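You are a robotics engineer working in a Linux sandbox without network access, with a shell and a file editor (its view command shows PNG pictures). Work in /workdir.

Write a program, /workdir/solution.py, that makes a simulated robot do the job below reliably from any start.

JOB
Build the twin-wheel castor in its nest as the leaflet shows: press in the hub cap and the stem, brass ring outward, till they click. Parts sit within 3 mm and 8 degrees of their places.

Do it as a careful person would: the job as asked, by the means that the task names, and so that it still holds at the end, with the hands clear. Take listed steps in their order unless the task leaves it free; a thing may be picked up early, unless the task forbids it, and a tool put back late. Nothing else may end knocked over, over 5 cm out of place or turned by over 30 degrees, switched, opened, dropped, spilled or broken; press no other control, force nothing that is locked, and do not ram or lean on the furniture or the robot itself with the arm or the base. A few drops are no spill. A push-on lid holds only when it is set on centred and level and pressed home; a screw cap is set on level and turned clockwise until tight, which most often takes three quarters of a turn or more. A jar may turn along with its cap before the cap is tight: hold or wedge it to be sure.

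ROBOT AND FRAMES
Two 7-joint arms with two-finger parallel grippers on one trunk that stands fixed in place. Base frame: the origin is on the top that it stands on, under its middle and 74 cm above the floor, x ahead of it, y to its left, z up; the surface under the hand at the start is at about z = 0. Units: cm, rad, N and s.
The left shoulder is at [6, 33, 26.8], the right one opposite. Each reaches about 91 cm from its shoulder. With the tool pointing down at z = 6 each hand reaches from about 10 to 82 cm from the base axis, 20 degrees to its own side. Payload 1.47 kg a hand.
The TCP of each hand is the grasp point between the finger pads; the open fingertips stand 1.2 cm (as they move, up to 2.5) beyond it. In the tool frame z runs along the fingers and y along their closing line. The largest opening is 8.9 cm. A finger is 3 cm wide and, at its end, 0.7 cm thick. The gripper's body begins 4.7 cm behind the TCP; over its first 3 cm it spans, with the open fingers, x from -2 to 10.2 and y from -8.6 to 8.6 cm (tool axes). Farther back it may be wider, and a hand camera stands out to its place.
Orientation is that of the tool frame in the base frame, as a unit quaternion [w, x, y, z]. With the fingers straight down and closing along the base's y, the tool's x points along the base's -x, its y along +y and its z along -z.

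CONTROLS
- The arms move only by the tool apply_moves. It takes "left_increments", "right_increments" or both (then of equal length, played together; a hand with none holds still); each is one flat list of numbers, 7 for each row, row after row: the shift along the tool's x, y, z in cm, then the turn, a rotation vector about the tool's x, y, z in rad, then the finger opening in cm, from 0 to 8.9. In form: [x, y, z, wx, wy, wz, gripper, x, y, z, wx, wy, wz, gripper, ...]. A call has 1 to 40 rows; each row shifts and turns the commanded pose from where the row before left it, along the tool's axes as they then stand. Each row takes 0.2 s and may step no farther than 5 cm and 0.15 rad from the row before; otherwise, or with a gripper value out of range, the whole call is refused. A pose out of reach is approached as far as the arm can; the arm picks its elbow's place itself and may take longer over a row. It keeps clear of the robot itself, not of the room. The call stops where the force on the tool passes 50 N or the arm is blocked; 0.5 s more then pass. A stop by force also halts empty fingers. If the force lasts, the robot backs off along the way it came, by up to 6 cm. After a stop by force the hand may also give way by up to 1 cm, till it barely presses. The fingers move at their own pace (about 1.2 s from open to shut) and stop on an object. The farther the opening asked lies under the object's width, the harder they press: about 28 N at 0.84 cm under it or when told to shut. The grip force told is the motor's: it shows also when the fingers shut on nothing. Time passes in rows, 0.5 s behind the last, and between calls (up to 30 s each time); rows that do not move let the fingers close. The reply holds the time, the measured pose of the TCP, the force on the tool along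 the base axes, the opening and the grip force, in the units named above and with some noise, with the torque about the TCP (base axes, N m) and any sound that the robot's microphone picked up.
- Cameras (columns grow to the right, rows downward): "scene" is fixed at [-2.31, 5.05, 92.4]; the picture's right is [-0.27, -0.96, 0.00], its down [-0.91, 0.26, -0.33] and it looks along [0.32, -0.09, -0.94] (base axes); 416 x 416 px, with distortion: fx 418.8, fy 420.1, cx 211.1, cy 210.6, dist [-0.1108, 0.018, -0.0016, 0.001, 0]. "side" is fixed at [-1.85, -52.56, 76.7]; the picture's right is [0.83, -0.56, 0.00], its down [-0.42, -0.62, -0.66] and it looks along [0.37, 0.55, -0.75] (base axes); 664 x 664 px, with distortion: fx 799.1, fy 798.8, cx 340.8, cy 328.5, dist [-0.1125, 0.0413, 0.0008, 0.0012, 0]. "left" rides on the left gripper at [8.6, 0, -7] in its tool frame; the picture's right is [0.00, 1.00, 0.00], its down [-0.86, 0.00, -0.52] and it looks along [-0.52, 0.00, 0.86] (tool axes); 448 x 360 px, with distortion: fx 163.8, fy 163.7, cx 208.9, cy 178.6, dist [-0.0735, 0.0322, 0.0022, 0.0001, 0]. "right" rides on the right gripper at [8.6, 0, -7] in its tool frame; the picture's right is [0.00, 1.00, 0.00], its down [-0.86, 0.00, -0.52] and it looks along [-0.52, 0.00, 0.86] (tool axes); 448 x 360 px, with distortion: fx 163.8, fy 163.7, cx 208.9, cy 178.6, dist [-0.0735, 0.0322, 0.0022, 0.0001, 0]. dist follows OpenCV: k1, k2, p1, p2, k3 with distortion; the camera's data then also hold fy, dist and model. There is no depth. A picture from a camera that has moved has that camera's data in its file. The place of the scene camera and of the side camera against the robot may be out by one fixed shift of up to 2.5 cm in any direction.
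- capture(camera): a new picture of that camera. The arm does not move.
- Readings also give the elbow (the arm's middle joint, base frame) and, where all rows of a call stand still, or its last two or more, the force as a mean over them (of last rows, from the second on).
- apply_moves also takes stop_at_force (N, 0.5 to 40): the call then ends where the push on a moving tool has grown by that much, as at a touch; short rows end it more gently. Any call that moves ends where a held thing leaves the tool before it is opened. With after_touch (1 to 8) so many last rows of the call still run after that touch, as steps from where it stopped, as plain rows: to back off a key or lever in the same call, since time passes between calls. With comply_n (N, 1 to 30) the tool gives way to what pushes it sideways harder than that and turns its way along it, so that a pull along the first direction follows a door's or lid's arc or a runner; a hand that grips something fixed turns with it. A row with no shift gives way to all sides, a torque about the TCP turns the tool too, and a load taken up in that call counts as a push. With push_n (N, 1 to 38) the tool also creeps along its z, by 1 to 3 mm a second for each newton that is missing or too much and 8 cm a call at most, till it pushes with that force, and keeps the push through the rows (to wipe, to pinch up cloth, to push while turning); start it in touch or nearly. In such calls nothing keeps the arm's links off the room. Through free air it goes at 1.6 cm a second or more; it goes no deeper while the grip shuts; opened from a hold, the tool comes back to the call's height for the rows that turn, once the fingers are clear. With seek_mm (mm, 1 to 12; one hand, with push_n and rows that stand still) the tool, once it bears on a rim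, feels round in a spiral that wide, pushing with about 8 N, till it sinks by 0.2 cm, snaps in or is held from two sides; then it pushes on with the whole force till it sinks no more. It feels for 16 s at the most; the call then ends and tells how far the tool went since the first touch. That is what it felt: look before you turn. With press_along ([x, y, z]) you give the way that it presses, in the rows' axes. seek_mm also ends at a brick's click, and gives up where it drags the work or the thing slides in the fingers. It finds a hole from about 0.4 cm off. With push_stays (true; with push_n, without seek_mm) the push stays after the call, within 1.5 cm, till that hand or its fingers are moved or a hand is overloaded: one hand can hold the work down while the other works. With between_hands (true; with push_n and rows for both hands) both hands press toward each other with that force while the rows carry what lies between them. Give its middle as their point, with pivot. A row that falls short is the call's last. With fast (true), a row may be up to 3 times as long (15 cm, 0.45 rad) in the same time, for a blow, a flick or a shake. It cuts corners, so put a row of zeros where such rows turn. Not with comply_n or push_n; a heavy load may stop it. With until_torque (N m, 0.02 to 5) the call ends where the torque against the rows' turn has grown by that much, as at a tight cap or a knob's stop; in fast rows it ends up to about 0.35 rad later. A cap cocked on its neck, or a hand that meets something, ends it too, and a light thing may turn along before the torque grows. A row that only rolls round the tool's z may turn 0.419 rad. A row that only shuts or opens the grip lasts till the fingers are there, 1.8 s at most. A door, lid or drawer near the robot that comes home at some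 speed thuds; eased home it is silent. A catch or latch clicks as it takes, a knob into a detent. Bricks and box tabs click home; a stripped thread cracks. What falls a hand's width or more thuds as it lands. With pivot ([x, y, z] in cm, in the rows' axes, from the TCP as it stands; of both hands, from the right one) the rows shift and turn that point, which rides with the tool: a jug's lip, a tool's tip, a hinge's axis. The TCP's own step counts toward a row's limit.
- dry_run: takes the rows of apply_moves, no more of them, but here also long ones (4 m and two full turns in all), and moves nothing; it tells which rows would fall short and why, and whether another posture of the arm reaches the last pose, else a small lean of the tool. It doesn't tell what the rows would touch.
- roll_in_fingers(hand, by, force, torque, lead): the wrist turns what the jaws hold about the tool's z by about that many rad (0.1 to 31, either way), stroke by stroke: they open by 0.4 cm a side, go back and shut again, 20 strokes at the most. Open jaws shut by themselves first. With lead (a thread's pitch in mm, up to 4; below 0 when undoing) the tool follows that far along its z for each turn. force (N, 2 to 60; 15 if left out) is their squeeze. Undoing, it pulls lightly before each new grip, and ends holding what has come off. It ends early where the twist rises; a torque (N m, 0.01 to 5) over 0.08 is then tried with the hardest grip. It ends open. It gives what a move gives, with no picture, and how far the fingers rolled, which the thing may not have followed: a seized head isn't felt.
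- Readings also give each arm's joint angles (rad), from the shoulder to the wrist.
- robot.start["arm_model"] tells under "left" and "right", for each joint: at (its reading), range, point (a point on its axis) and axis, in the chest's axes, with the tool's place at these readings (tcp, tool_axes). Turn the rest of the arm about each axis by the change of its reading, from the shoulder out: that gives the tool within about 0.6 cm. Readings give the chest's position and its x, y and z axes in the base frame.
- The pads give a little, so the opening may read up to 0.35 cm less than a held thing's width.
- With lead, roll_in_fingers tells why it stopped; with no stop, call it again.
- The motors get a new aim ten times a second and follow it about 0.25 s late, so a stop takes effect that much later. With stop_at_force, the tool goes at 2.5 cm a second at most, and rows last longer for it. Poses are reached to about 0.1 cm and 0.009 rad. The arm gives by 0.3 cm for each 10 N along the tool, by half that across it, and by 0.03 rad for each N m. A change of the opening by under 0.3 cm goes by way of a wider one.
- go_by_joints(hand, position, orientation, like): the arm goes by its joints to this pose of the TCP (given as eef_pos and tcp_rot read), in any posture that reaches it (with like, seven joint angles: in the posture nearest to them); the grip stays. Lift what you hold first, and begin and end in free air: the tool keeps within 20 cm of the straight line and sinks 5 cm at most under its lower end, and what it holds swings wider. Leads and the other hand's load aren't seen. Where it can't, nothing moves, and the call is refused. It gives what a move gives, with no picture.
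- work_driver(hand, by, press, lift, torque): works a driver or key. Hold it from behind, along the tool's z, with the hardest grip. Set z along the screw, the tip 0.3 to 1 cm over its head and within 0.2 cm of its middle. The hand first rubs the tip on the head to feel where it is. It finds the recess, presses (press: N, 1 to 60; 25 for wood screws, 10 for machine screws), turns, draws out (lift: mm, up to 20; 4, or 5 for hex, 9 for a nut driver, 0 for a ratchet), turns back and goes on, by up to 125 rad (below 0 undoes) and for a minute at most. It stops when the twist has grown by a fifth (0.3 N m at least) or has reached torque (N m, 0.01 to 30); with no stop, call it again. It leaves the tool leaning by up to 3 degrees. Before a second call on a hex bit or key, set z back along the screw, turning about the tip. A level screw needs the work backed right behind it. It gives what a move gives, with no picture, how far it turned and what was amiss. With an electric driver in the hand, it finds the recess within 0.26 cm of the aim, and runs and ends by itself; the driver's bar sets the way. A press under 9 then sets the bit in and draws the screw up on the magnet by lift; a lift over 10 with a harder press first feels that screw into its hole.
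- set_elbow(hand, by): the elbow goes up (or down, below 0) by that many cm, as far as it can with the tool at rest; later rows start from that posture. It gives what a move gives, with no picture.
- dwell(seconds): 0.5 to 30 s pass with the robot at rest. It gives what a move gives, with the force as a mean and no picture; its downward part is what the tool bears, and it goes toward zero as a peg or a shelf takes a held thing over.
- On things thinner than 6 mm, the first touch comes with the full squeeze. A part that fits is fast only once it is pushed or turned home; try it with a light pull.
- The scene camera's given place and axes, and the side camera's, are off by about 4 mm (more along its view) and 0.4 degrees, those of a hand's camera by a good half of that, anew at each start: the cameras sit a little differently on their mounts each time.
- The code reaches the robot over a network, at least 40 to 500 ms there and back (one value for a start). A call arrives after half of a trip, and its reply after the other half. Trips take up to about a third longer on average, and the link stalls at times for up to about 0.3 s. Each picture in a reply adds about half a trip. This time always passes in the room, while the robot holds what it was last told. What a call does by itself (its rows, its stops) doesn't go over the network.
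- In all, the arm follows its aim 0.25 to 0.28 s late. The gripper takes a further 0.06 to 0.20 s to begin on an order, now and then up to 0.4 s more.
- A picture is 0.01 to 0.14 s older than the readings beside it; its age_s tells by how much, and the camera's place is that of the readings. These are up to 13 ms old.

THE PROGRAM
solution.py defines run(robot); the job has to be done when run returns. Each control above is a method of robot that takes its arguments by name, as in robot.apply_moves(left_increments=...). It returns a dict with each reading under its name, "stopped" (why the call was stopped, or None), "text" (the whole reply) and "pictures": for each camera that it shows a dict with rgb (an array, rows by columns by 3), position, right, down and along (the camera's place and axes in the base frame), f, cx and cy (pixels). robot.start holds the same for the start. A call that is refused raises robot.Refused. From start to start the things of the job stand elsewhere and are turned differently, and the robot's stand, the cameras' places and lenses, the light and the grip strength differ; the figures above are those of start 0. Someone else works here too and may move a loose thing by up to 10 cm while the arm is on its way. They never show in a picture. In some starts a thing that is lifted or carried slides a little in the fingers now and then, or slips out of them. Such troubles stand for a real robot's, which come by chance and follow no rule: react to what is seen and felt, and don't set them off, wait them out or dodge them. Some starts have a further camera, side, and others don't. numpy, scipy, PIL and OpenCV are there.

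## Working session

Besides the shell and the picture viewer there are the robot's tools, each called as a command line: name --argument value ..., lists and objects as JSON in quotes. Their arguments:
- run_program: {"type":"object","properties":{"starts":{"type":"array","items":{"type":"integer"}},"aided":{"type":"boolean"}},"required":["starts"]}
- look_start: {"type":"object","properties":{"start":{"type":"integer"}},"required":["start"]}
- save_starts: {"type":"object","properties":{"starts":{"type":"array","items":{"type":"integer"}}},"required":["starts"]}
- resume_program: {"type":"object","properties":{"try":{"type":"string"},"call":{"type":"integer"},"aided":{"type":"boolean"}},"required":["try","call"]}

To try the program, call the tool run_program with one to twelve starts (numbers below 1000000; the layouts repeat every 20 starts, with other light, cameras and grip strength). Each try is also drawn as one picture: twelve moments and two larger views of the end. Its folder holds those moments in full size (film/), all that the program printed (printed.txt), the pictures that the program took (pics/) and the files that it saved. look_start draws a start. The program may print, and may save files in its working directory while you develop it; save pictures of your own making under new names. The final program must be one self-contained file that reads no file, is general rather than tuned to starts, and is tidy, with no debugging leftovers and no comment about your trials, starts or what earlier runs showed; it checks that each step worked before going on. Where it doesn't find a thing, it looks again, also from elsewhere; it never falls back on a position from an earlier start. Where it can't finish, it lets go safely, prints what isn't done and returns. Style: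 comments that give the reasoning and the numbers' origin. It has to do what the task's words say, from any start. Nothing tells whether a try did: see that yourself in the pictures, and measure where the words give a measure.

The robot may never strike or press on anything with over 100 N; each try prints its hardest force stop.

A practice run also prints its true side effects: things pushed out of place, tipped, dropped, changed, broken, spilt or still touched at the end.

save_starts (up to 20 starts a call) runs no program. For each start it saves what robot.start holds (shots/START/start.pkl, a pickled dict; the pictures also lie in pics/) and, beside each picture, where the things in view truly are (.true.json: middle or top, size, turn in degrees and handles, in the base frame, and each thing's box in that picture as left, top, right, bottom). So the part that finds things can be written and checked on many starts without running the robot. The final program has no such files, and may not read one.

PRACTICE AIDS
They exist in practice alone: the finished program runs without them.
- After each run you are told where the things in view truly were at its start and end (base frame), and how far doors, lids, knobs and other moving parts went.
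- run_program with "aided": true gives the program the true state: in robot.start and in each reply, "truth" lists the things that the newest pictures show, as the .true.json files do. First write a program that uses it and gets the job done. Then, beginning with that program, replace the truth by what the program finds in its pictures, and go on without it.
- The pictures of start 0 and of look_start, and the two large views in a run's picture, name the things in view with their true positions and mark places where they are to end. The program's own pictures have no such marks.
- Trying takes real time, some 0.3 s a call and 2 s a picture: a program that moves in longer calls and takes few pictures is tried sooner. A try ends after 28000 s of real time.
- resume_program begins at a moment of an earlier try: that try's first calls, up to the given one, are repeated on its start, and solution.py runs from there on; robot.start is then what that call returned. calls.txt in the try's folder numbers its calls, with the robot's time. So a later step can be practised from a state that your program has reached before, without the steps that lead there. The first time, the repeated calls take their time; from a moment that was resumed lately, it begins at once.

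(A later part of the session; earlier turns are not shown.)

```bash
cd /workdir; ls; ls src dev runs; wc -l src/*.py dev/*.py; cat src/a_head.py src/b_shapes.py
```

```text
dev
ov.py
ov2.py
pics
runs
shots
solution.py
src
start0
v
dev:
ba0.py
base0.py
corr0r.npy
exp1.py
exp2.py
exp3.py
exp4.py
geo.py
lib.py
sheet.py
t_survey.py

runs:
002_start8
003_start0
004_start0
005_start0
006_start0
006_start1
006_start2
006_start3
006_start4
006_start5
006_start6
006_start7
006_start8
006_start9
007_start10
007_start11
007_start12
007_start13
007_start14
007_start15
007_start16
007_start17
007_start18
007_start19

src:
a_head.py
b_shapes.py
c_view.py
d_find.py
  120 src/a_head.py
  156 src/b_shapes.py
  160 src/c_view.py
  165 src/d_find.py
   59 dev/ba0.py
   37 dev/base0.py
   23 dev/exp1.py
   49 dev/exp2.py
   50 dev/exp3.py
   11 dev/exp4.py
   31 dev/geo.py
   29 dev/lib.py
   13 dev/sheet.py
   32 dev/t_survey.py
  935 total
"""Builds the twin-wheel castor in its nest, in the leaflet's order:
axle pin, wheel, fork, wheel, hub cap, stem.

Units are cm, rad and N.  Everything is found with the two hand cameras.  The
nest's plate serves as the pattern on which each camera's mount is calibrated;
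the parts are located by fitting their known outlines to the edges in a picture,
on the table and again in the fingers just before they go in.
"""
import cv2
import numpy as np
from scipy import ndimage
from scipy.optimize import least_squares
from scipy.spatial.transform import Rotation


# ------------------------------------------------------------------ geometry

def turn(vector):
    return Rotation.from_rotvec(vector).as_matrix()


def turn_of(matrix):
    return Rotation.from_matrix(matrix).as_rotvec()


def wrap(angle):
    return (angle + np.pi) % (2 * np.pi) - np.pi


def unit(vectors):
    return vectors / np.maximum(np.linalg.norm(vectors, axis=-1, keepdims=True), 1e-9)


class Pose:
    """A rigid placement: pose(points) maps points, a @ b chains two placements."""

    def __init__(self, pos=(0, 0, 0), rot=None):
        self.pos = np.array(pos, float)
        self.rot = np.eye(3) if rot is None else rot

    @staticmethod
    def flat(x, y, yaw=0.0, z=0.0):
        c, s = np.cos(yaw), np.sin(yaw)
        return Pose((x, y, z), np.array([[c, -s, 0], [s, c, 0], [0, 0, 1]]))

    @staticmethod
    def nudge(six):
        return Pose(six[:3], turn(six[3:]))

    def __call__(self, points):
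        return np.asarray(points, float) @ self.rot.T + self.pos

    def __matmul__(self, other):
        return Pose(self(other.pos), self.rot @ other.rot)

    def moved(self, shift):
        return Pose(self.pos + shift, self.rot)

    @property
    def inv(self):
        return Pose(-self.rot.T @ self.pos, self.rot.T)

    @property
    def yaw(self):
        """Heading of the y axis, which stays level when a tool or a held part is pitched."""
        return np.arctan2(-self.rot[0, 1], self.rot[1, 1])


UP = np.array([0.0, 0.0, 1.0])
POINTING_DOWN = Pose(rot=np.diag([-1.0, 1.0, -1.0]))


def tool_pose(x, y, z, yaw):
    """Fingers straight down; at yaw 0 they close along y and the camera is on the robot's side."""
    return Pose.flat(x, y, yaw, z) @ POINTING_DOWN


def rounded_outline(corners, radii, spacing):
    """Points and outward normals round a counter-clockwise polygon with rounded corners."""
    corners = np.array(corners, float)
    line = []
    for i, (corner, radius) in enumerate(zip(corners, radii)):
        back, ahead = unit(corners[i - 1] - corner), unit(corners[(i + 1) % len(corners)] - corner)
        half = np.arccos(back @ ahead) / 2
        centre = corner + unit(back + ahead) * radius / np.sin(half)
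        first, last = (corner + side * radius / np.tan(half) - centre for side in (back, ahead))
        line += [centre + radius * unit(first + t * (last - first)) for t in np.linspace(0, 1, 9)]
    line = np.array(line + line[:1])
    run = np.r_[0, np.cumsum(np.linalg.norm(np.diff(line, axis=0), axis=1))]

    def at(distance):
        return np.stack([np.interp(distance % run[-1], run, line[:, k]) for k in (0, 1)], 1)

    marks = np.linspace(0, run[-1], int(run[-1] / spacing), endpoint=False)
    along = unit(at(marks + 0.02) - at(marks - 0.02))
    return at(marks), np.stack([along[:, 1], -along[:, 0]], 1)


def circle(radius, count):
    angles = np.linspace(0, 2 * np.pi, count, endpoint=False)
    normals = np.stack([np.cos(angles), np.sin(angles)], 1)
    return radius * normals, normals


def at_height(points, z):
    return np.c_[points, np.broadcast_to(z, len(points))]


def patch(x0, x1, y0, y1, z, spacing=0.3):
    """A level rectangle as a grid of points."""
    x, y = np.meshgrid(np.linspace(x0, x1, int((x1 - x0) / spacing) + 2),
                       np.linspace(y0, y1, int((y1 - y0) / spacing) + 2))
    return at_height(np.c_[x.ravel(), y.ravel()], z)


def filled(outline, z):
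    """An outline that is star-shaped about its mean, as points all over its top."""
    middle = outline.mean(0)
    return at_height(np.vstack([middle + k * (outline - middle) for k in (1, 0.7, 0.35)]), z)


# -------------------------------------------------------------------- shapes
# Sizes were measured in calibrated close-ups.  Each shape has its own frame,
# which in the finished castor is turned like the nest's.  The nest's frame has
# its origin on the table under the pocket, the post on +y, the cradle on -y.

PLATE_TOP = 1.2
PLATE_MIDDLE = np.array([0.4, -0.38])
PLATE_HALF = np.array([4.8, 6.6])
SCREWS = at_height(PLATE_MIDDLE + np.array([[1, 1], [1, -1], [-1, -1], [-1, 1]]) * [3.77, 5.5], PLATE_TOP)
POST = (-1.2, 1.2, 2.7, 3.95, PLATE_TOP + 4.0)          # x from, x to, y from, y to, top
CRADLE = (-0.15, 3.75, -4.3, -3.3, PLATE_TOP + 2.4)

PIN_LENGTH, PIN_HEAD, PIN_RADIUS = 5.9, 0.4, 0.4
WHEEL_HEIGHT, FORK_HEIGHT, CAP_HEIGHT = 1.5, 1.8, 1.1
STEM_HALF, STEM_RADIUS, STEM_AXIS = 2.25, 0.55, 0.7      # it lies on a flat of its collar
COLLAR_HALF, RING_AT, RING_HALF = 0.3, -1.53, 0.15
SOCKET_X, SOCKET_Y = 1.8, -4.4                           # the socket's mouth in the fork's frame

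LEAFLET_WIDTH, LEAFLET_HEIGHT, LEAFLET_RUN, LEAFLET_DEPTH = 42.0, 26.5, 14.0, 19.3

# What rises from the inside of an edge to its outside, as weights on red, green and blue.
LIGHTER = np.array([0.25, 0.5, 0.25])
GREENER = np.array([-1.5, 3.0, -1.5])
LESS_BLUE = np.array([0.7, 0.3, -1.0])
LESS_BRASS = np.array([-1.2, -0.3, 1.5])


class Edges:
    """Points on a shape's visible edges, with their tangents and outward directions."""

    def __init__(self, points, tangents, outward, colour, rim):
        self.points, self.tangents, self.outward = points, tangents, outward
        self.colour = np.broadcast_to(colour, points.shape)
        self.rim = np.broadcast_to(rim, len(points))     # part of the outer silhouette?

    def __add__(self, other):
        return Edges(*(np.concatenate([mine, getattr(other, name)]) for name, mine in vars(self).items()))

    def only(self, chosen):
        return Edges(*(values[chosen] for values in vars(self).values()))


def level_edge(outline, z, colour, rim=False):
    points, normals = outline
    return Edges(at_height(points, z), at_height(normals[:, ::-1] * [-1, 1], 0.0),
                 at_height(normals, 0.0), colour, rim)


def silhouette(outline, profile, eye, colour):
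    """Silhouette of an upright prism whose wall follows (inset, height) pairs, seen from eye."""
    points, normals = outline
    inset, height = np.array(profile).T
    out = np.sum((points - eye[:2]) * normals, 1)[:, None] - inset
    level = np.argmax(out / np.maximum(eye[2] - height, 0.1), axis=1)
    return level_edge((points - inset[level, None] * normals, normals), height[level], colour, True)


def filleted(height, foot, top):
    """The wall profile of a prism whose lower and upper edges are rounded by these radii."""
    angles = np.linspace(0, np.pi / 2, 5)
    return ([(foot * (1 - np.sin(a)), foot * (1 - np.cos(a))) for a in angles]
            + [(top * (1 - np.cos(a)), height - top * (1 - np.sin(a))) for a in angles])


class Plate:
    name, cue, yaws = "nest", "grey", np.radians(np.arange(-30, 31, 3))
    outline = rounded_outline(PLATE_MIDDLE + np.array([[1, -1], [1, 1], [-1, 1], [-1, -1]]) * PLATE_HALF,
                              [0.6] * 4, 0.6)
    middle, radius = np.r_[PLATE_MIDDLE, 0.6], 8.0
    top = np.vstack([patch(*(PLATE_MIDDLE[0] + PLATE_HALF[0] * np.array([-1, 1])),
                           *(PLATE_MIDDLE[1] + PLATE_HALF[1] * np.array([-1, 1])), PLATE_TOP),
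                     patch(*POST), patch(*CRADLE)])

    def edges(self, eye):
        return silhouette(self.outline, filleted(PLATE_TOP, 0.0, 0.08), eye, GREENER)


class Wheel:
    name, cue, yaws = "wheel", "grey", [0.0]
    outline = circle(2.5, 48)
    middle, radius, top = np.array([0, 0, 0.75]), 2.5, filled(outline[0], WHEEL_HEIGHT)

    def edges(self, eye):
        # The black hub inside the grey tyre gives the sharpest circle.
        return (silhouette(self.outline, filleted(WHEEL_HEIGHT, 0.25, 0.25), eye, GREENER)
                + level_edge(circle(2.05, 64), WHEEL_HEIGHT, LIGHTER))


class Fork:
    name, cue, yaws = "fork", "grey", np.radians(np.arange(0, 360, 8))
    outline = rounded_outline([(2.9, -4.4), (2.9, 0.35), (1.0, 1.85), (-1.9, 1.85), (-1.9, -1.0),
                               (0.75, -2.8), (0.75, -4.4)], [0.1, 0.7, 0.7, 0.7, 0.7, 0.05, 0.1], 0.3)
    middle, radius, top = np.array([0.7, -0.9, 0.9]), 3.0, filled(outline[0], FORK_HEIGHT)

    def edges(self, eye):
        return (silhouette(self.outline, filleted(FORK_HEIGHT, 0.08, 0.08), eye, LIGHTER)
                + level_edge(circle(0.43, 20), FORK_HEIGHT, LIGHTER))


class Cap:
    name, cue, yaws = "hub cap", "blue", [0.0]
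    outline = circle(1.2, 40)
    middle, radius, top = np.array([0, 0, 0.55]), 1.2, filled(outline[0], CAP_HEIGHT)

    def edges(self, eye):
        return silhouette(self.outline, filleted(CAP_HEIGHT, 0.05, 0.25), eye, LESS_BLUE)


class Pin:
    name, cue, yaws = "axle pin", "blue", [0.0]
    outline = circle(1.2, 40)
    middle, radius = np.array([0, 0, 0.2]), 1.2
    top = np.vstack([filled(outline[0], PIN_HEAD), filled(circle(PIN_RADIUS, 12)[0], PIN_LENGTH)])

    def edges(self, eye):
        rim = silhouette(self.outline, filleted(PIN_HEAD, 0.08, 0.08), eye, LESS_BLUE)
        # Leave out the stretch of the head that the shank hides.
        sight = eye - rim.points
        t = np.clip(-np.sum(rim.points[:, :2] * sight[:, :2], 1) / np.sum(sight[:, :2] ** 2, 1),
                    0, PIN_LENGTH / abs(eye[2]))
        return rim.only(np.linalg.norm(rim.points[:, :2] + t[:, None] * sight[:, :2], axis=1) > PIN_RADIUS + 0.15)


class Stem:
    """Lies along y, the plain end on +y and the brass ring on -y; the origin is under the collar."""
    name, cue, yaws = "stem", "grey", np.radians(np.arange(0, 360, 8))
    middle, radius = np.array([0, 0, STEM_AXIS]), 1.6
    top = np.vstack([patch(-STEM_RADIUS, STEM_RADIUS, -STEM_HALF, STEM_HALF, STEM_AXIS + STEM_RADIUS),
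                     patch(-0.8, 0.8, -COLLAR_HALF, COLLAR_HALF, 2 * STEM_AXIS)])

    def edges(self, eye):
        axis = np.array([0.0, 1.0, 0.0])
        facing = unit((eye - self.middle) * [1, 0, 1])
        side = np.cross(axis, facing)

        def arc(y, radius, angles, outward, colour, rim):
            radial = np.outer(np.cos(angles), facing) + np.outer(np.sin(angles), side)
            return Edges(self.middle + y * axis + radius * radial, np.cross(axis, radial),
                         np.tile(outward * axis, (len(angles), 1)), colour, rim)

        stations = np.r_[np.linspace(-1.9, -0.6, 7), np.linspace(0.6, 1.8, 7)]
        edges = arc(RING_AT + RING_HALF, STEM_RADIUS, np.linspace(-1, 1, 7), 1, LESS_BRASS, False)
        edges += arc(RING_AT - RING_HALF, STEM_RADIUS, np.linspace(-1, 1, 7), -1, LESS_BRASS, False)
        for sign in (1, -1):
            edges += Edges(self.middle + np.outer(stations, axis) + sign * STEM_RADIUS * side,
                           np.tile(axis, (len(stations), 1)), np.tile(sign * side, (len(stations), 1)),
                           GREENER, True)
            # The silhouette of an end is its upper rim, or its lower one where the end face shows.
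            lower = np.pi if sign * eye[1] > STEM_HALF else 0.0
            edges += arc(sign * STEM_HALF, 0.38, lower + np.linspace(-0.8, 0.8, 5), sign, GREENER, True)
        return edges


PLATE, WHEEL, FORK, CAP, PIN, STEM = Plate(), Wheel(), Fork(), Cap(), Pin(), Stem()
```

```bash
cd /workdir; cat src/c_view.py src/d_find.py
```

```text
# ------------------------------------------------------------------- the hand

CAMERA_ON_TOOL = Pose((8.6, 0, -7.0), np.array([[0, -0.8552, -0.5183], [1, 0, 0], [0, -0.5183, 0.8552]]))
WIDEST = 8.9


def finger_reach(opening):
    """How far the tips stand beyond the TCP: they swing on 5.5 cm links, 1.2 cm open, 2.5 cm shut."""
    return np.sqrt(5.5 ** 2 - (opening / 2 - 0.9) ** 2) - 3.0


def hand_boxes(opening):
    """The hand as boxes in the tool frame: x from, x to, |y| from, |y| to, lowest z."""
    pad, tip = opening / 2, finger_reach(opening)
    return [(-1.5, 1.5, pad, pad + 0.7, tip),            # the thin end of a finger
            (-1.5, 1.5, pad, pad + 1.3, tip - 1.0),
            (-1.5, 1.5, pad, pad + 3.4, tip - 3.6),      # its knuckle
            (-2.0, 2.0, 0.0, 8.6, -4.7),                 # links
            (-4.0, 4.0, 0.0, 5.0, -6.0),                 # body
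            (0.0, 10.5, 0.0, 2.0, -4.7),                 # camera
            (-7.0, 5.5, 0.0, 5.5, -10.0)]                # wrist


# ------------------------------------------------------------------- pictures

def sample(image, pixels):
    """Bilinear values of an image at an array of (column, row) places."""
    where = pixels.reshape(-1, 2).T[::-1]
    planes = image.reshape(image.shape[:2] + (-1,))
    values = [ndimage.map_coordinates(planes[..., k], where, order=1, mode="nearest") for k in range(planes.shape[2])]
    return np.stack(values, -1).reshape(pixels.shape[:-1] + image.shape[2:])


class View:
    """A hand camera's picture, with the tool pose at which it was taken."""

    def __init__(self, picture, tool, opening, mount):
        self.tool, self.opening = tool, opening
        self.focal = np.array([picture["f"], picture.get("fy", picture["f"])])
        self.centre = np.array([picture["cx"], picture["cy"]])
        self.dist = np.array(picture.get("dist", np.zeros(5)), float)
        self.remount(mount)
        rgb = np.asarray(picture["rgb"], np.float32)
        self.open_view = self._clear_of_hand(rgb.shape[:2])
        self._compare_with_table(rgb)

    def remount(self, mount):
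        self.camera = self.tool @ CAMERA_ON_TOOL @ Pose.nudge(mount)

    def project(self, points):
        local = (np.asarray(points, float) - self.camera.pos) @ self.camera.rot
        depth = np.maximum(local[..., 2], 0.05)
        x, y = np.clip(local[..., 0] / depth, -3, 3), np.clip(local[..., 1] / depth, -3, 3)
        k1, k2, p1, p2, k3 = self.dist
        r2 = x * x + y * y
        gain = 1 + r2 * (k1 + r2 * (k2 + r2 * k3))
        return np.stack([x * gain + 2 * p1 * x * y + p2 * (r2 + 2 * x * x),
                         y * gain + p1 * (r2 + 2 * y * y) + 2 * p2 * x * y], -1) * self.focal + self.centre

    def scale(self, point):
        """Pixels per cm at a point."""
        return self.focal[0] / max((point - self.camera.pos) @ self.camera.rot[:, 2], 1.0)

    def sees(self, pixels):
        return sample(self.open_view, pixels) > 0.5

    def hull(self, points, grow=0):
        """Mask of the convex hull of some points."""
        mask = np.zeros(self.open_view.shape, np.uint8)
        cv2.fillConvexPoly(mask, cv2.convexHull(np.round(self.project(points)).astype(np.int32)), 1)
        return cv2.dilate(mask, np.ones((2 * grow + 1,) * 2, np.uint8)) > 0

    def _clear_of_hand(self, size):
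        self.open_view = np.zeros(size, np.float32)
        clear = np.zeros(size, bool)
        clear[2:int(self.centre[1] + 0.66 * self.focal[1]), 2:-2] = True    # lower down is the hand's body
        for x0, x1, y0, y1, tip in hand_boxes(self.opening)[:3]:
            for sign in (1, -1):
                corners = [(x, sign * y, z) for x in (x0, x1) for y, z in
                           ((y0, tip), (y1, tip), (y0, -6.0), (y1 + 1.5, -6.0))]
                clear &= ~self.hull(self.tool(corners), 1)
        return clear.astype(np.float32)

    def _compare_with_table(self, rgb):
        """Cues that ignore exposure, colour cast and shadow: log colour ratios against the green top."""
        logs = np.log(cv2.GaussianBlur(rgb, (0, 0), 0.8) + 6)
        green = logs @ np.float32([-0.5, 1, -0.5])
        clear = self.open_view > 0
        # Grey things are 0.15 to 0.2 less green than the top, which is the greenest large area.
        table = clear & (green > np.percentile(green[clear], 85) - 0.075)
        typical = np.median(logs[table], axis=0)
        weight = table.astype(np.float32)
        local = ((cv2.GaussianBlur(logs * weight[..., None], (0, 0), 14) + 0.02 * typical)
                 / (cv2.GaussianBlur(weight, (0, 0), 14)[..., None] + 0.02))
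        ratio = logs - local
        blue = np.clip((ratio[..., 2] - ratio[..., 0] - 0.15) / 0.5, 0, 1)
        grey = np.clip(ratio @ np.float32([0.5, -1, 0.5]) / 0.16, 0, 1)
        self.cues = {"blue": blue, "grey": grey * (1 - blue)}
        self.shade = ratio.mean(2)
        # White balance: the top gets its colour under neutral light.
        self.image = rgb * (np.float32([0.90, 1.12, 0.97]) / np.maximum(np.exp(typical) - 6, 10))

    def in_picture(self, edges, pose):
        """Pixel places and outward unit normals of a shape's edges."""
        points = pose(edges.points)
        pixels = self.project(points)
        along = unit(self.project(points + 0.02 * edges.tangents @ pose.rot.T) - pixels)
        normals = along[:, ::-1] * [1, -1]
        outward = self.project(points + 0.02 * edges.outward @ pose.rot.T) - pixels
        return pixels, normals * np.where(np.sum(normals * outward, 1) < 0, -1, 1)[:, None]

    def trace(self, shape, pose, reach):
        """Finds each edge point's colour step within `reach` pixels along its normal.

        Returns the edges in sight, where their steps lie, their normals and which were found.
        """
        edges = shape.edges(pose.inv(self.camera.pos))
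        pixels, normals = self.in_picture(edges, pose)
        seen = self.sees(pixels + normals) & self.sees(pixels - normals)
        edges, pixels, normals = edges.only(seen), pixels[seen], normals[seen]
        offsets = np.arange(-reach - 1.5, reach + 1.6, 0.5)
        lines = pixels[:, None] + offsets[:, None] * normals[:, None]
        across = 0.7 * (normals[:, ::-1] * [1, -1])[:, None]
        colours = sum(sample(self.image, lines + k * across) for k in (-1, 0, 1)) / 3
        profile = np.einsum("nsc,nc->ns", colours, edges.colour)
        slope = profile[:, 4:] + profile[:, 3:-1] - profile[:, 1:-3] - profile[:, :-4]
        offsets = offsets[2:-2]
        best = 1 + np.argmax((slope * np.exp(-0.3 * (offsets / reach) ** 2))[:, 1:-1], axis=1)
        before, peak, after = (slope[np.arange(len(best)), best + k] for k in (-1, 0, 1))
        shift = offsets[best] + 0.5 * np.clip(0.5 * (before - after) / np.minimum(before - 2 * peak + after, -1e-6), -1, 1)
        found = (peak > 0.05) & (peak >= np.maximum(before, after) - 0.01)
        return edges, pixels + shift[:, None] * normals, normals, found


def fit(view, shape, place, start, spread, reaches=(3.0, 2.0, 1.5)):
    """Adjusts the parameters of place(parameters) -> Pose till the shape's edges meet the picture's.

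    `spread` is how far each parameter is expected to lie from `start`.  Returns the
    parameters and the share of the edge points in sight that agree within 0.8 pixel.
    """
    start = values = np.array(start, float)
    agreement = 0.0
    for reach in reaches:
        edges, targets, normals, found = view.trace(shape, place(values), reach)
        if found.sum() < 10:
            return values, 0.0

        def misses(trial):
            return np.sum((view.project(place(trial)(edges.points)) - targets) * normals, 1)[found]

        def cost(trial):
            # Cauchy weighting, so that glints and neighbours count little.
            miss = misses(trial) / (0.25 * reach)
            return np.r_[np.sign(miss) * np.sqrt(np.log1p(miss ** 2)), (trial - start) / spread]

        values = least_squares(cost, values, method="lm", x_scale=np.array(spread, float), max_nfev=60).x
        agreement = np.sum(np.abs(misses(values)) < 0.8) / len(found)
    return values, agreement


# ------------------------------------------------------------ finding things

class Sighting:
    def __init__(self, shape, pose, quality):
        self.shape, self.pose, self.quality = shape, pose, quality

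    @property
    def middle(self):
        return self.pose(self.shape.middle)

    def overlaps(self, other):
        return np.linalg.norm((self.middle - other.middle)[:2]) < 0.75 * (self.shape.radius + other.shape.radius)


def contrast(view, shape, pose, shifts, usable):
    """For each pixel shift of the silhouette: how much more of the shape's cue lies inside than outside."""
    edges = shape.edges(pose.inv(view.camera.pos))
    pixels, normals = view.in_picture(edges.only(edges.rim), pose)
    step = max(1.3, 0.28 * view.scale(pose.pos)) * normals
    inner, outer = pixels - step + shifts[:, None], pixels + step + shifts[:, None]
    cue = view.cues[shape.cue]
    seen = sample(usable, inner) * sample(usable, outer)
    return np.sum((sample(cue, inner) - sample(cue, outer)) * seen, 1) / np.maximum(seen.sum(1), 0.6 * len(pixels))


def locate(view, shape, around, within, usable=None, yaws=None, z=0.0):
    """The best placement of a shape that lies flat with its middle about `within` of `around`."""
    usable = view.open_view if usable is None else usable
    centre = np.r_[around[:2], z + shape.middle[2]]
    count = int(np.ceil(within / 0.25))
    grid = patch(-within, within, -within, within, 0.0, within / count)
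    shifts = view.project(centre + grid) - view.project(centre)
    best = (-np.inf, None)
    for yaw in shape.yaws if yaws is None else yaws:
        pose = Pose.flat(0, 0, yaw)
        pose = pose.moved(centre - pose(shape.middle))
        scores = contrast(view, shape, pose, shifts, usable)
        if shape is STEM:
            scores += 0.5 * brassiness(view, pose, shifts)
        if scores.max() > best[0]:
            best = (scores.max(), np.r_[(pose.pos + grid[scores.argmax()])[:2], yaw])
    spread = (0.3, 0.3, 0.1 if len(shape.yaws) > 1 else 1e-4)
    reach = float(np.clip(0.3 * view.scale(centre), 1.5, 4.0))
    values, agreement = fit(view, shape, lambda v: Pose.flat(*v, z), best[1], spread, (reach, 2.0, 1.5))
    pose = Pose.flat(*values, z)
    return Sighting(shape, pose, contrast(view, shape, pose, np.zeros((1, 2)), usable)[0] * (1 + agreement) / 2)


def brassiness(view, pose, shifts=np.zeros((1, 2))):
    """How much yellower a stem is at its ring's place than at the same place on its other end."""
    def yellow(y):
        colour = sample(view.image, view.project(pose([(x, y, STEM_AXIS + 0.5) for x in (-0.2, 0, 0.2)]))
                        + shifts[:, None]).mean(1)
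        return -(colour @ LESS_BRASS) / (colour.mean(1) + 0.1)
    return np.clip(yellow(RING_AT) - yellow(-RING_AT), -0.5, 0.5)


def shank_evidence(view, pose):
    """How clearly a thin upright shank stands on a blue disc: its colour against both flanks."""
    axis = pose(at_height(np.zeros((12, 2)), np.linspace(0.8, PIN_LENGTH - 0.2, 12)))
    side = unit(np.cross(view.camera.pos - pose.pos, pose.rot[:, 2]) + 1e-6)
    lanes = sample(view.image, view.project(axis[:, None] + np.outer([-0.9, -0.25, 0, 0.25, 0.9], side)))
    apart = np.minimum(*(np.linalg.norm(lanes[:, 1:4] - lanes[:, k, None], axis=2) for k in (0, 4)))
    return np.median(apart.max(1))


class TopMap:
    """The table top as a grid of 0.25 cm cells, onto which a picture's cues can be laid."""
    CELL = 0.25
    x, y = np.meshgrid(np.arange(0, 66, CELL), np.arange(-56, 56, CELL), indexing="ij")

    @classmethod
    def of(cls, view, images, z):
        pixels = view.project(np.stack([cls.x, cls.y, np.full_like(cls.x, z)], -1)).astype(np.float32)
        return [cv2.remap(image, pixels[..., 0], pixels[..., 1], cv2.INTER_LINEAR) for image in images]

    @classmethod
    def mean_over(cls, values, weight, region, least):
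        """At each cell, the weighted mean of the values over region(dx, dy) about it."""
        span = np.arange(-96, 97) * cls.CELL
        kernel = region(*np.meshgrid(span, span, indexing="ij")).astype(np.float32)
        rows, columns = (np.abs(np.nonzero(kernel.any(axis))[0] - 96).max() for axis in (1, 0))
        kernel = kernel[96 - rows:97 + rows, 96 - columns:97 + columns] / kernel.sum()
        total, share = (cv2.filter2D(image, -1, kernel, borderType=cv2.BORDER_CONSTANT)
                        for image in (values * weight, weight))
        return total / np.maximum(share, least)

    @classmethod
    def peaks(cls, score, floor, count):
        found = np.argwhere((score == ndimage.maximum_filter(score, 9)) & (score > floor))
        found = found[np.argsort(-score[tuple(found.T)])][:count]
        return [np.array([cls.x[i, j], cls.y[i, j]]) for i, j in found]


def find_nest(view):
    """The plate is the one grey rectangle of its size with green all round it."""
    grey, seen = TopMap.of(view, (view.cues["grey"], view.open_view), PLATE_TOP)
    score = (TopMap.mean_over(grey, seen, lambda x, y: (abs(x) < 4) & (abs(y) < 5.8), 0.9)
             - TopMap.mean_over(grey, seen, lambda x, y: abs(np.maximum(abs(x) - 4.8, abs(y) - 6.6) - 1.2) < 0.6, 0.5))
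    found = [locate(view, PLATE, peak, 1.5) for peak in TopMap.peaks(score, 0.35, 3)]
    return max(found, key=lambda sighting: sighting.quality, default=None)


def find_leaflet(views, nest):
    """The middle of the leaflet's foot: a 42 cm line with green before it and paper behind."""
    grey = seen = 0
    for view in views:
        usable = view.open_view * ~view.hull(nest(PLATE.top), 1)
        cue, weight = TopMap.of(view, (view.cues["grey"], usable), 0.0)
        grey, seen = grey + cue * weight, seen + weight
    grey, seen = grey / np.maximum(seen, 1e-3), np.minimum(seen, 1) * (TopMap.x > 20)
    best = (0.35, None)
    for yaw in np.radians(np.arange(-30, 31, 1.5)):
        def strip(near, far, inner, outer):
            def region(x, y):
                depth, aside = x * np.cos(yaw) + y * np.sin(yaw), abs(y * np.cos(yaw) - x * np.sin(yaw))
                return (depth > near) & (depth < far) & (aside >= inner) & (aside < outer)
            return TopMap.mean_over(grey, seen, region, 0.5)
        half = LEAFLET_WIDTH / 2
        score = strip(0, 1.2, 0, half) - strip(-1.2, 0, 0, half) - 0.1 * strip(0, 1.2, half, half + 2)
        if score.max() > best[0]:
            best = (score.max(), Pose.flat(*TopMap.peaks(score, 0, 1)[0], yaw))
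    return best[1]


def leaflet_points(pose):
    """The leaning face and the stand behind it, taken 1 cm wider at each end."""
    half = LEAFLET_WIDTH / 2 + 1
    points = patch(0, LEAFLET_DEPTH, -half, half, 0.0, 0.7)
    points[:, 2] = LEAFLET_HEIGHT * np.minimum(points[:, 0] / LEAFLET_RUN, 1) + 0.3
    return pose(points)


def find_parts(view, hidden):
    """Every loose part that lies in a picture outside the convex point sets `hidden`."""
    usable = view.open_view.copy()
    for points in hidden:
        usable[view.hull(points)] = 0
    sightings = []
    for cue, radius, shapes, floor in (("blue", 1.0, (CAP, PIN), 0.25), ("grey", 2.0, (WHEEL, FORK), 0.35),
                                       ("grey", 1.0, (STEM,), 0.12)):
        values, seen = TopMap.of(view, (view.cues[cue], usable), 0.7)
        score = (TopMap.mean_over(values, seen, lambda x, y: np.hypot(x, y) < radius, 0.8)
                 - TopMap.mean_over(values, seen, lambda x, y: abs(np.hypot(x, y) - radius - 1.8) < 0.5, 0.5))
        for peak in TopMap.peaks(score, floor, 10):
            if any(np.linalg.norm(peak - known.middle[:2]) < known.shape.radius + 0.3 for known in sightings):
                continue
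            best = identify(view, [locate(view, shape, peak, 1.0, usable) for shape in shapes])
            if best.quality > LEAST_QUALITY[best.shape] and not any(best.overlaps(known) for known in sightings):
                sightings.append(best)
    return sightings


def identify(view, guesses):
    """Chooses among the shapes that were fitted to one spot."""
    by_shape = {guess.shape: guess for guess in guesses}
    if PIN in by_shape:
        # Pin head and cap are the same blue disc; the shank tells them apart.
        return by_shape[PIN if shank_evidence(view, by_shape[PIN].pose) > 0.1 else CAP]
    return max(guesses, key=lambda guess: guess.quality)


LEAST_QUALITY = {PLATE: 0.4, WHEEL: 0.4, FORK: 0.4, CAP: 0.35, PIN: 0.3, STEM: 0.2}
```

```bash
cd /workdir; cat dev/lib.py dev/t_survey.py dev/base0.py dev/sheet.py; cat solution.py
```

```text
import glob,pickle,json,sys,time
import numpy as np
from PIL import Image
sys.path.insert(0,'/workdir/dev')
from sheet import sheet
src=''.join(open(f).read() for f in sorted(glob.glob('/workdir/src/[a-y]_*.py')))
exec(compile(src,'src','exec'),globals())
def given_tool(p):
    M=np.array([p['right'],p['down'],p['along']],float).T
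    u,_,vt=np.linalg.svd(M)
    return Pose(p['position'],u@vt)@CAMERA_ON_TOOL.inv
def truth(s):
    th={}
    for f in glob.glob(f'/workdir/shots/{s%20}/pics/*.true.json'):
        for t in json.load(open(f))['things']: th[(t['name'],tuple(t['centre']))]=t
    return list(th.values())
NAMES={'axle pin':PIN,'tyred wheel':WHEEL,'castor fork':FORK,'hub cap':CAP,'castor stem':STEM}
def draw(view,items,scale=3,crop=None,half=45):
    im=np.clip(255*(np.maximum(view.image,0)*0.55)**0.75,0,255).astype(np.uint8)
    im=cv2.resize(im,None,fx=scale,fy=scale,interpolation=cv2.INTER_CUBIC)
    for shape,pose in items:
        e=shape.edges(pose.inv(view.camera.pos))
        for uv in view.project(pose(e.points)):
            c=np.round((uv+0.5)*scale-0.5).astype(int)
            if abs(c).max()<1e4: cv2.circle(im,(int(c[0]),int(c[1])),1,(255,0,0),-1)
    if crop is not None:
        c=((view.project(crop)+0.5)*scale).astype(np.float32)
        im=cv2.getRectSubPix(im,(2*half*scale,2*half*scale),(float(np.clip(c[0],0,im.shape[1]-1)),float(np.clip(c[1],0,im.shape[0]-1))))
    return im
from lib import *
def column(x,y,r,h): return np.vstack([at_height(circle(r,16)[0]+[x,y],z) for z in (0,h)])
for s in range(20):
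    t0=time.time()
    f=sorted(glob.glob(f'/workdir/runs/00[67]_start{s}/shots.pkl'))[-1]
    sh=pickle.load(open(f,'rb'))
    views=[View(p,given_tool(p),8.9,np.zeros(6)) for _,p,_ in sh]
    nests=[find_nest(v) for v in views]
    nest=max([n for n in nests if n],key=lambda n:n.quality)
    t1=time.time()
    leaf=find_leaflet(views,nest.pose)
    T=truth(s); lt=[t for t in T if t['name']=='leaflet'][0]
    ly=np.radians(lt['yaw']+90); lp=Pose.flat(*lt['centre'][:2],ly)([-9.65,0,0])
    t2=time.time()
    line=f"{s} nest {[ (n.pose.pos[:2].round(1).tolist(),round(np.degrees(n.pose.yaw)),round(n.quality,2)) if n else None for n in nests]} leaf err "
    line+=str(None if leaf is None else (leaf.inv(lp)[:2].round(1),round(np.degrees(leaf.yaw-ly),1)))
    print(line.replace('np.float64',''))
    for v,sg in zip(views,(1,-1)):
        hid=[nest.pose(np.vstack([at_height(PLATE.outline[0],z) for z in (0,PLATE_TOP)])),nest.pose(np.vstack([patch(*POST),patch(*POST[:4],1)])),nest.pose(np.vstack([patch(*CRADLE),patch(*CRADLE[:4],1)])),column(6,33,7,25),column(6,-33,7,25),column(0,0,6,10)]
        if leaf is not None: hid.append(leaflet_points(leaf))
        ss=find_parts(v,hid); out=[]; used=set()
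        for g in ss:
            m=[(np.linalg.norm(g.middle[:2]-t['centre'][:2]),i) for i,t in enumerate(T) if t['name'] in NAMES]
            d,i=min(m); ok=NAMES[T[i]['name']] is g.shape and d<1.2
            if ok: used.add(i)
            ex=''
            if g.shape in(PIN,CAP): ex=f' sh{shank_evidence(v,g.pose):.2f}'
            if g.shape is STEM: ex=f" y{np.degrees(wrap(g.pose.yaw-np.radians(T[i]['yaw']))):.0f}"
            if g.shape is FORK: ex=f" y{np.degrees(wrap(g.pose.yaw-np.radians(T[i]['yaw']-90))):.0f}"
            out.append(f"{'' if ok else 'FALSE '+str(g.middle[:2].round())}{g.shape.name[-4:]} {g.quality:.2f}{ex}")
        print('     ',' | '.join(out),' MISSED' ,[(t['name'][-4:],t['centre'][1]) for i,t in enumerate(T) if t['name'] in NAMES and i not in used])
print(t1-t0,t2-t1,time.time()-t2)
import numpy as np, cv2, pickle
from scipy.spatial.transform import Rotation as Rot

def quat_to_R(q):
    return Rot.from_quat([q[1], q[2], q[3], q[0]]).as_matrix()
DOWN = np.diag([-1.0, 1.0, -1.0])
def Rz(a): return Rot.from_rotvec([0,0,a]).as_matrix()
def Ry(a): return Rot.from_rotvec([0,a,0]).as_matrix()
def Rx(a): return Rot.from_rotvec([a,0,0]).as_matrix()

class Arm:
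    def __init__(s, robot, side):
        s.robot, s.side = robot, side
        s.read(robot.start); s.sync(); s.grip = 8.9
    def read(s, r):
        s.r = r
        s.p = np.array(r[s.side+'_eef_pos'], float); s.R = quat_to_R(r[s.side+'_tcp_rot'])
        s.F = np.array(r[s.side+'_wrist_force']); s.w = r[s.side+'_width']
    def sync(s):
        s.cp, s.cR = s.p.copy(), s.R.copy()
    def rows(s, p, R, grip, step=4.0, turn=0.14):
        rv = Rot.from_matrix(s.cR.T @ R).as_rotvec()
        n = max(1, int(np.ceil(max(np.linalg.norm(p-s.cp)/step, np.linalg.norm(rv)/turn))))
        out = []; d = (p - s.cp)/n; Rc = s.cR
        for i in range(n):
            out.append(list(Rc.T@d) + list(rv/n) + [grip]); Rc = Rc @ Rot.from_rotvec(rv/n).as_matrix()
        s.cp, s.cR = np.array(p,float), R
        return out
    def go(s, p, R=None, grip=None, step=4.0, turn=0.14, **kw):
        R = s.cR if R is None else R
        if grip is not None: s.grip = grip
        rows = s.rows(np.array(p,float), R, s.grip, step, turn)
        for i in range(0, len(rows), 40):
            r = s.robot.apply_moves(**{s.side+'_increments': [float(v) for row in rows[i:i+40] for v in row]}, **kw)
        s.read(r)
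        print(s.side, 'go', np.round(s.cp,2), 'at', s.p, 'rot err', np.round(Rot.from_matrix(s.R@s.cR.T).as_rotvec(),4), 'F', s.F, 'w', s.w, 'stop', r['stopped'], list(r['pictures']), r['time_s'])
        return r
import pickle,numpy as np,cv2,sys
from PIL import Image
def sheet(ims,names,path,cols=3,scale=1.5,gain=True):
    out=[]
    for im,n in zip(ims,names):
        im=im.astype(np.float32)
        if gain: im=255*(im/max(120,np.percentile(im,99.5)))**0.8
        im=np.clip(im,0,255).astype(np.uint8)
        im=cv2.resize(im,None,fx=scale,fy=scale,interpolation=cv2.INTER_CUBIC)
        cv2.putText(im,str(n),(4,16),0,0.55,(255,255,0),1)
        out.append(im)
    while len(out)%cols: out.append(out[0]*0)
    Image.fromarray(np.vstack([np.hstack(out[i:i+cols]) for i in range(0,len(out),cols)])).save(path)
print=lambda *a,**k:None
import numpy as np, cv2, pickle
from scipy.spatial.transform import Rotation as Rot

def quat_to_R(q):
    return Rot.from_quat([q[1], q[2], q[3], q[0]]).as_matrix()
DOWN = np.diag([-1.0, 1.0, -1.0])
def Rz(a): return Rot.from_rotvec([0,0,a]).as_matrix()
def Ry(a): return Rot.from_rotvec([0,a,0]).as_matrix()
def Rx(a): return Rot.from_rotvec([a,0,0]).as_matrix()

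class Arm:
    def __init__(s, robot, side):
        s.robot, s.side = robot, side
        s.read(robot.start); s.sync(); s.grip = 8.9
    def read(s, r):
        s.r = r
        s.p = np.array(r[s.side+'_eef_pos'], float); s.R = quat_to_R(r[s.side+'_tcp_rot'])
        s.F = np.array(r[s.side+'_wrist_force']); s.w = r[s.side+'_width']
    def sync(s):
        s.cp, s.cR = s.p.copy(), s.R.copy()
    def rows(s, p, R, grip, step=4.0, turn=0.14):
        rv = Rot.from_matrix(s.cR.T @ R).as_rotvec()
        n = max(1, int(np.ceil(max(np.linalg.norm(p-s.cp)/step, np.linalg.norm(rv)/turn))))
        out = []; d = (p - s.cp)/n; Rc = s.cR
        for i in range(n):
            out.append(list(Rc.T@d) + list(rv/n) + [grip]); Rc = Rc @ Rot.from_rotvec(rv/n).as_matrix()
        s.cp, s.cR = np.array(p,float), R
        return out
    def go(s, p, R=None, grip=None, step=4.0, turn=0.14, **kw):
        R = s.cR if R is None else R
        if grip is not None: s.grip = grip
        rows = s.rows(np.array(p,float), R, s.grip, step, turn)
        for i in range(0, len(rows), 40):
            r = s.robot.apply_moves(**{s.side+'_increments': [float(v) for row in rows[i:i+40] for v in row]}, **kw)
        s.read(r)
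        print(s.side, 'go', np.round(s.cp,2), 'at', s.p, 'rot err', np.round(Rot.from_matrix(s.R@s.cR.T).as_rotvec(),4), 'F', s.F, 'w', s.w, 'stop', r['stopped'], list(r['pictures']), r['time_s'])
        return r
def run(robot):
    L, R = Arm(robot,'left'), Arm(robot,'right')
    shots=[]
    for a,y in ((L,24),(R,-20)):
        a.go([a.cp[0],a.cp[1],max(a.cp[2],31)])
    for a,y in ((R,-17),(L,21)):
        a.go([27,y,29],DOWN)
    robot.dwell(seconds=0.5)
    for c in ('left','right'):
        r=robot.capture(camera=c); shots.append((c,r['pictures'][c],r.get('truth')))
    pickle.dump(shots,open('shots.pkl','wb'))
```

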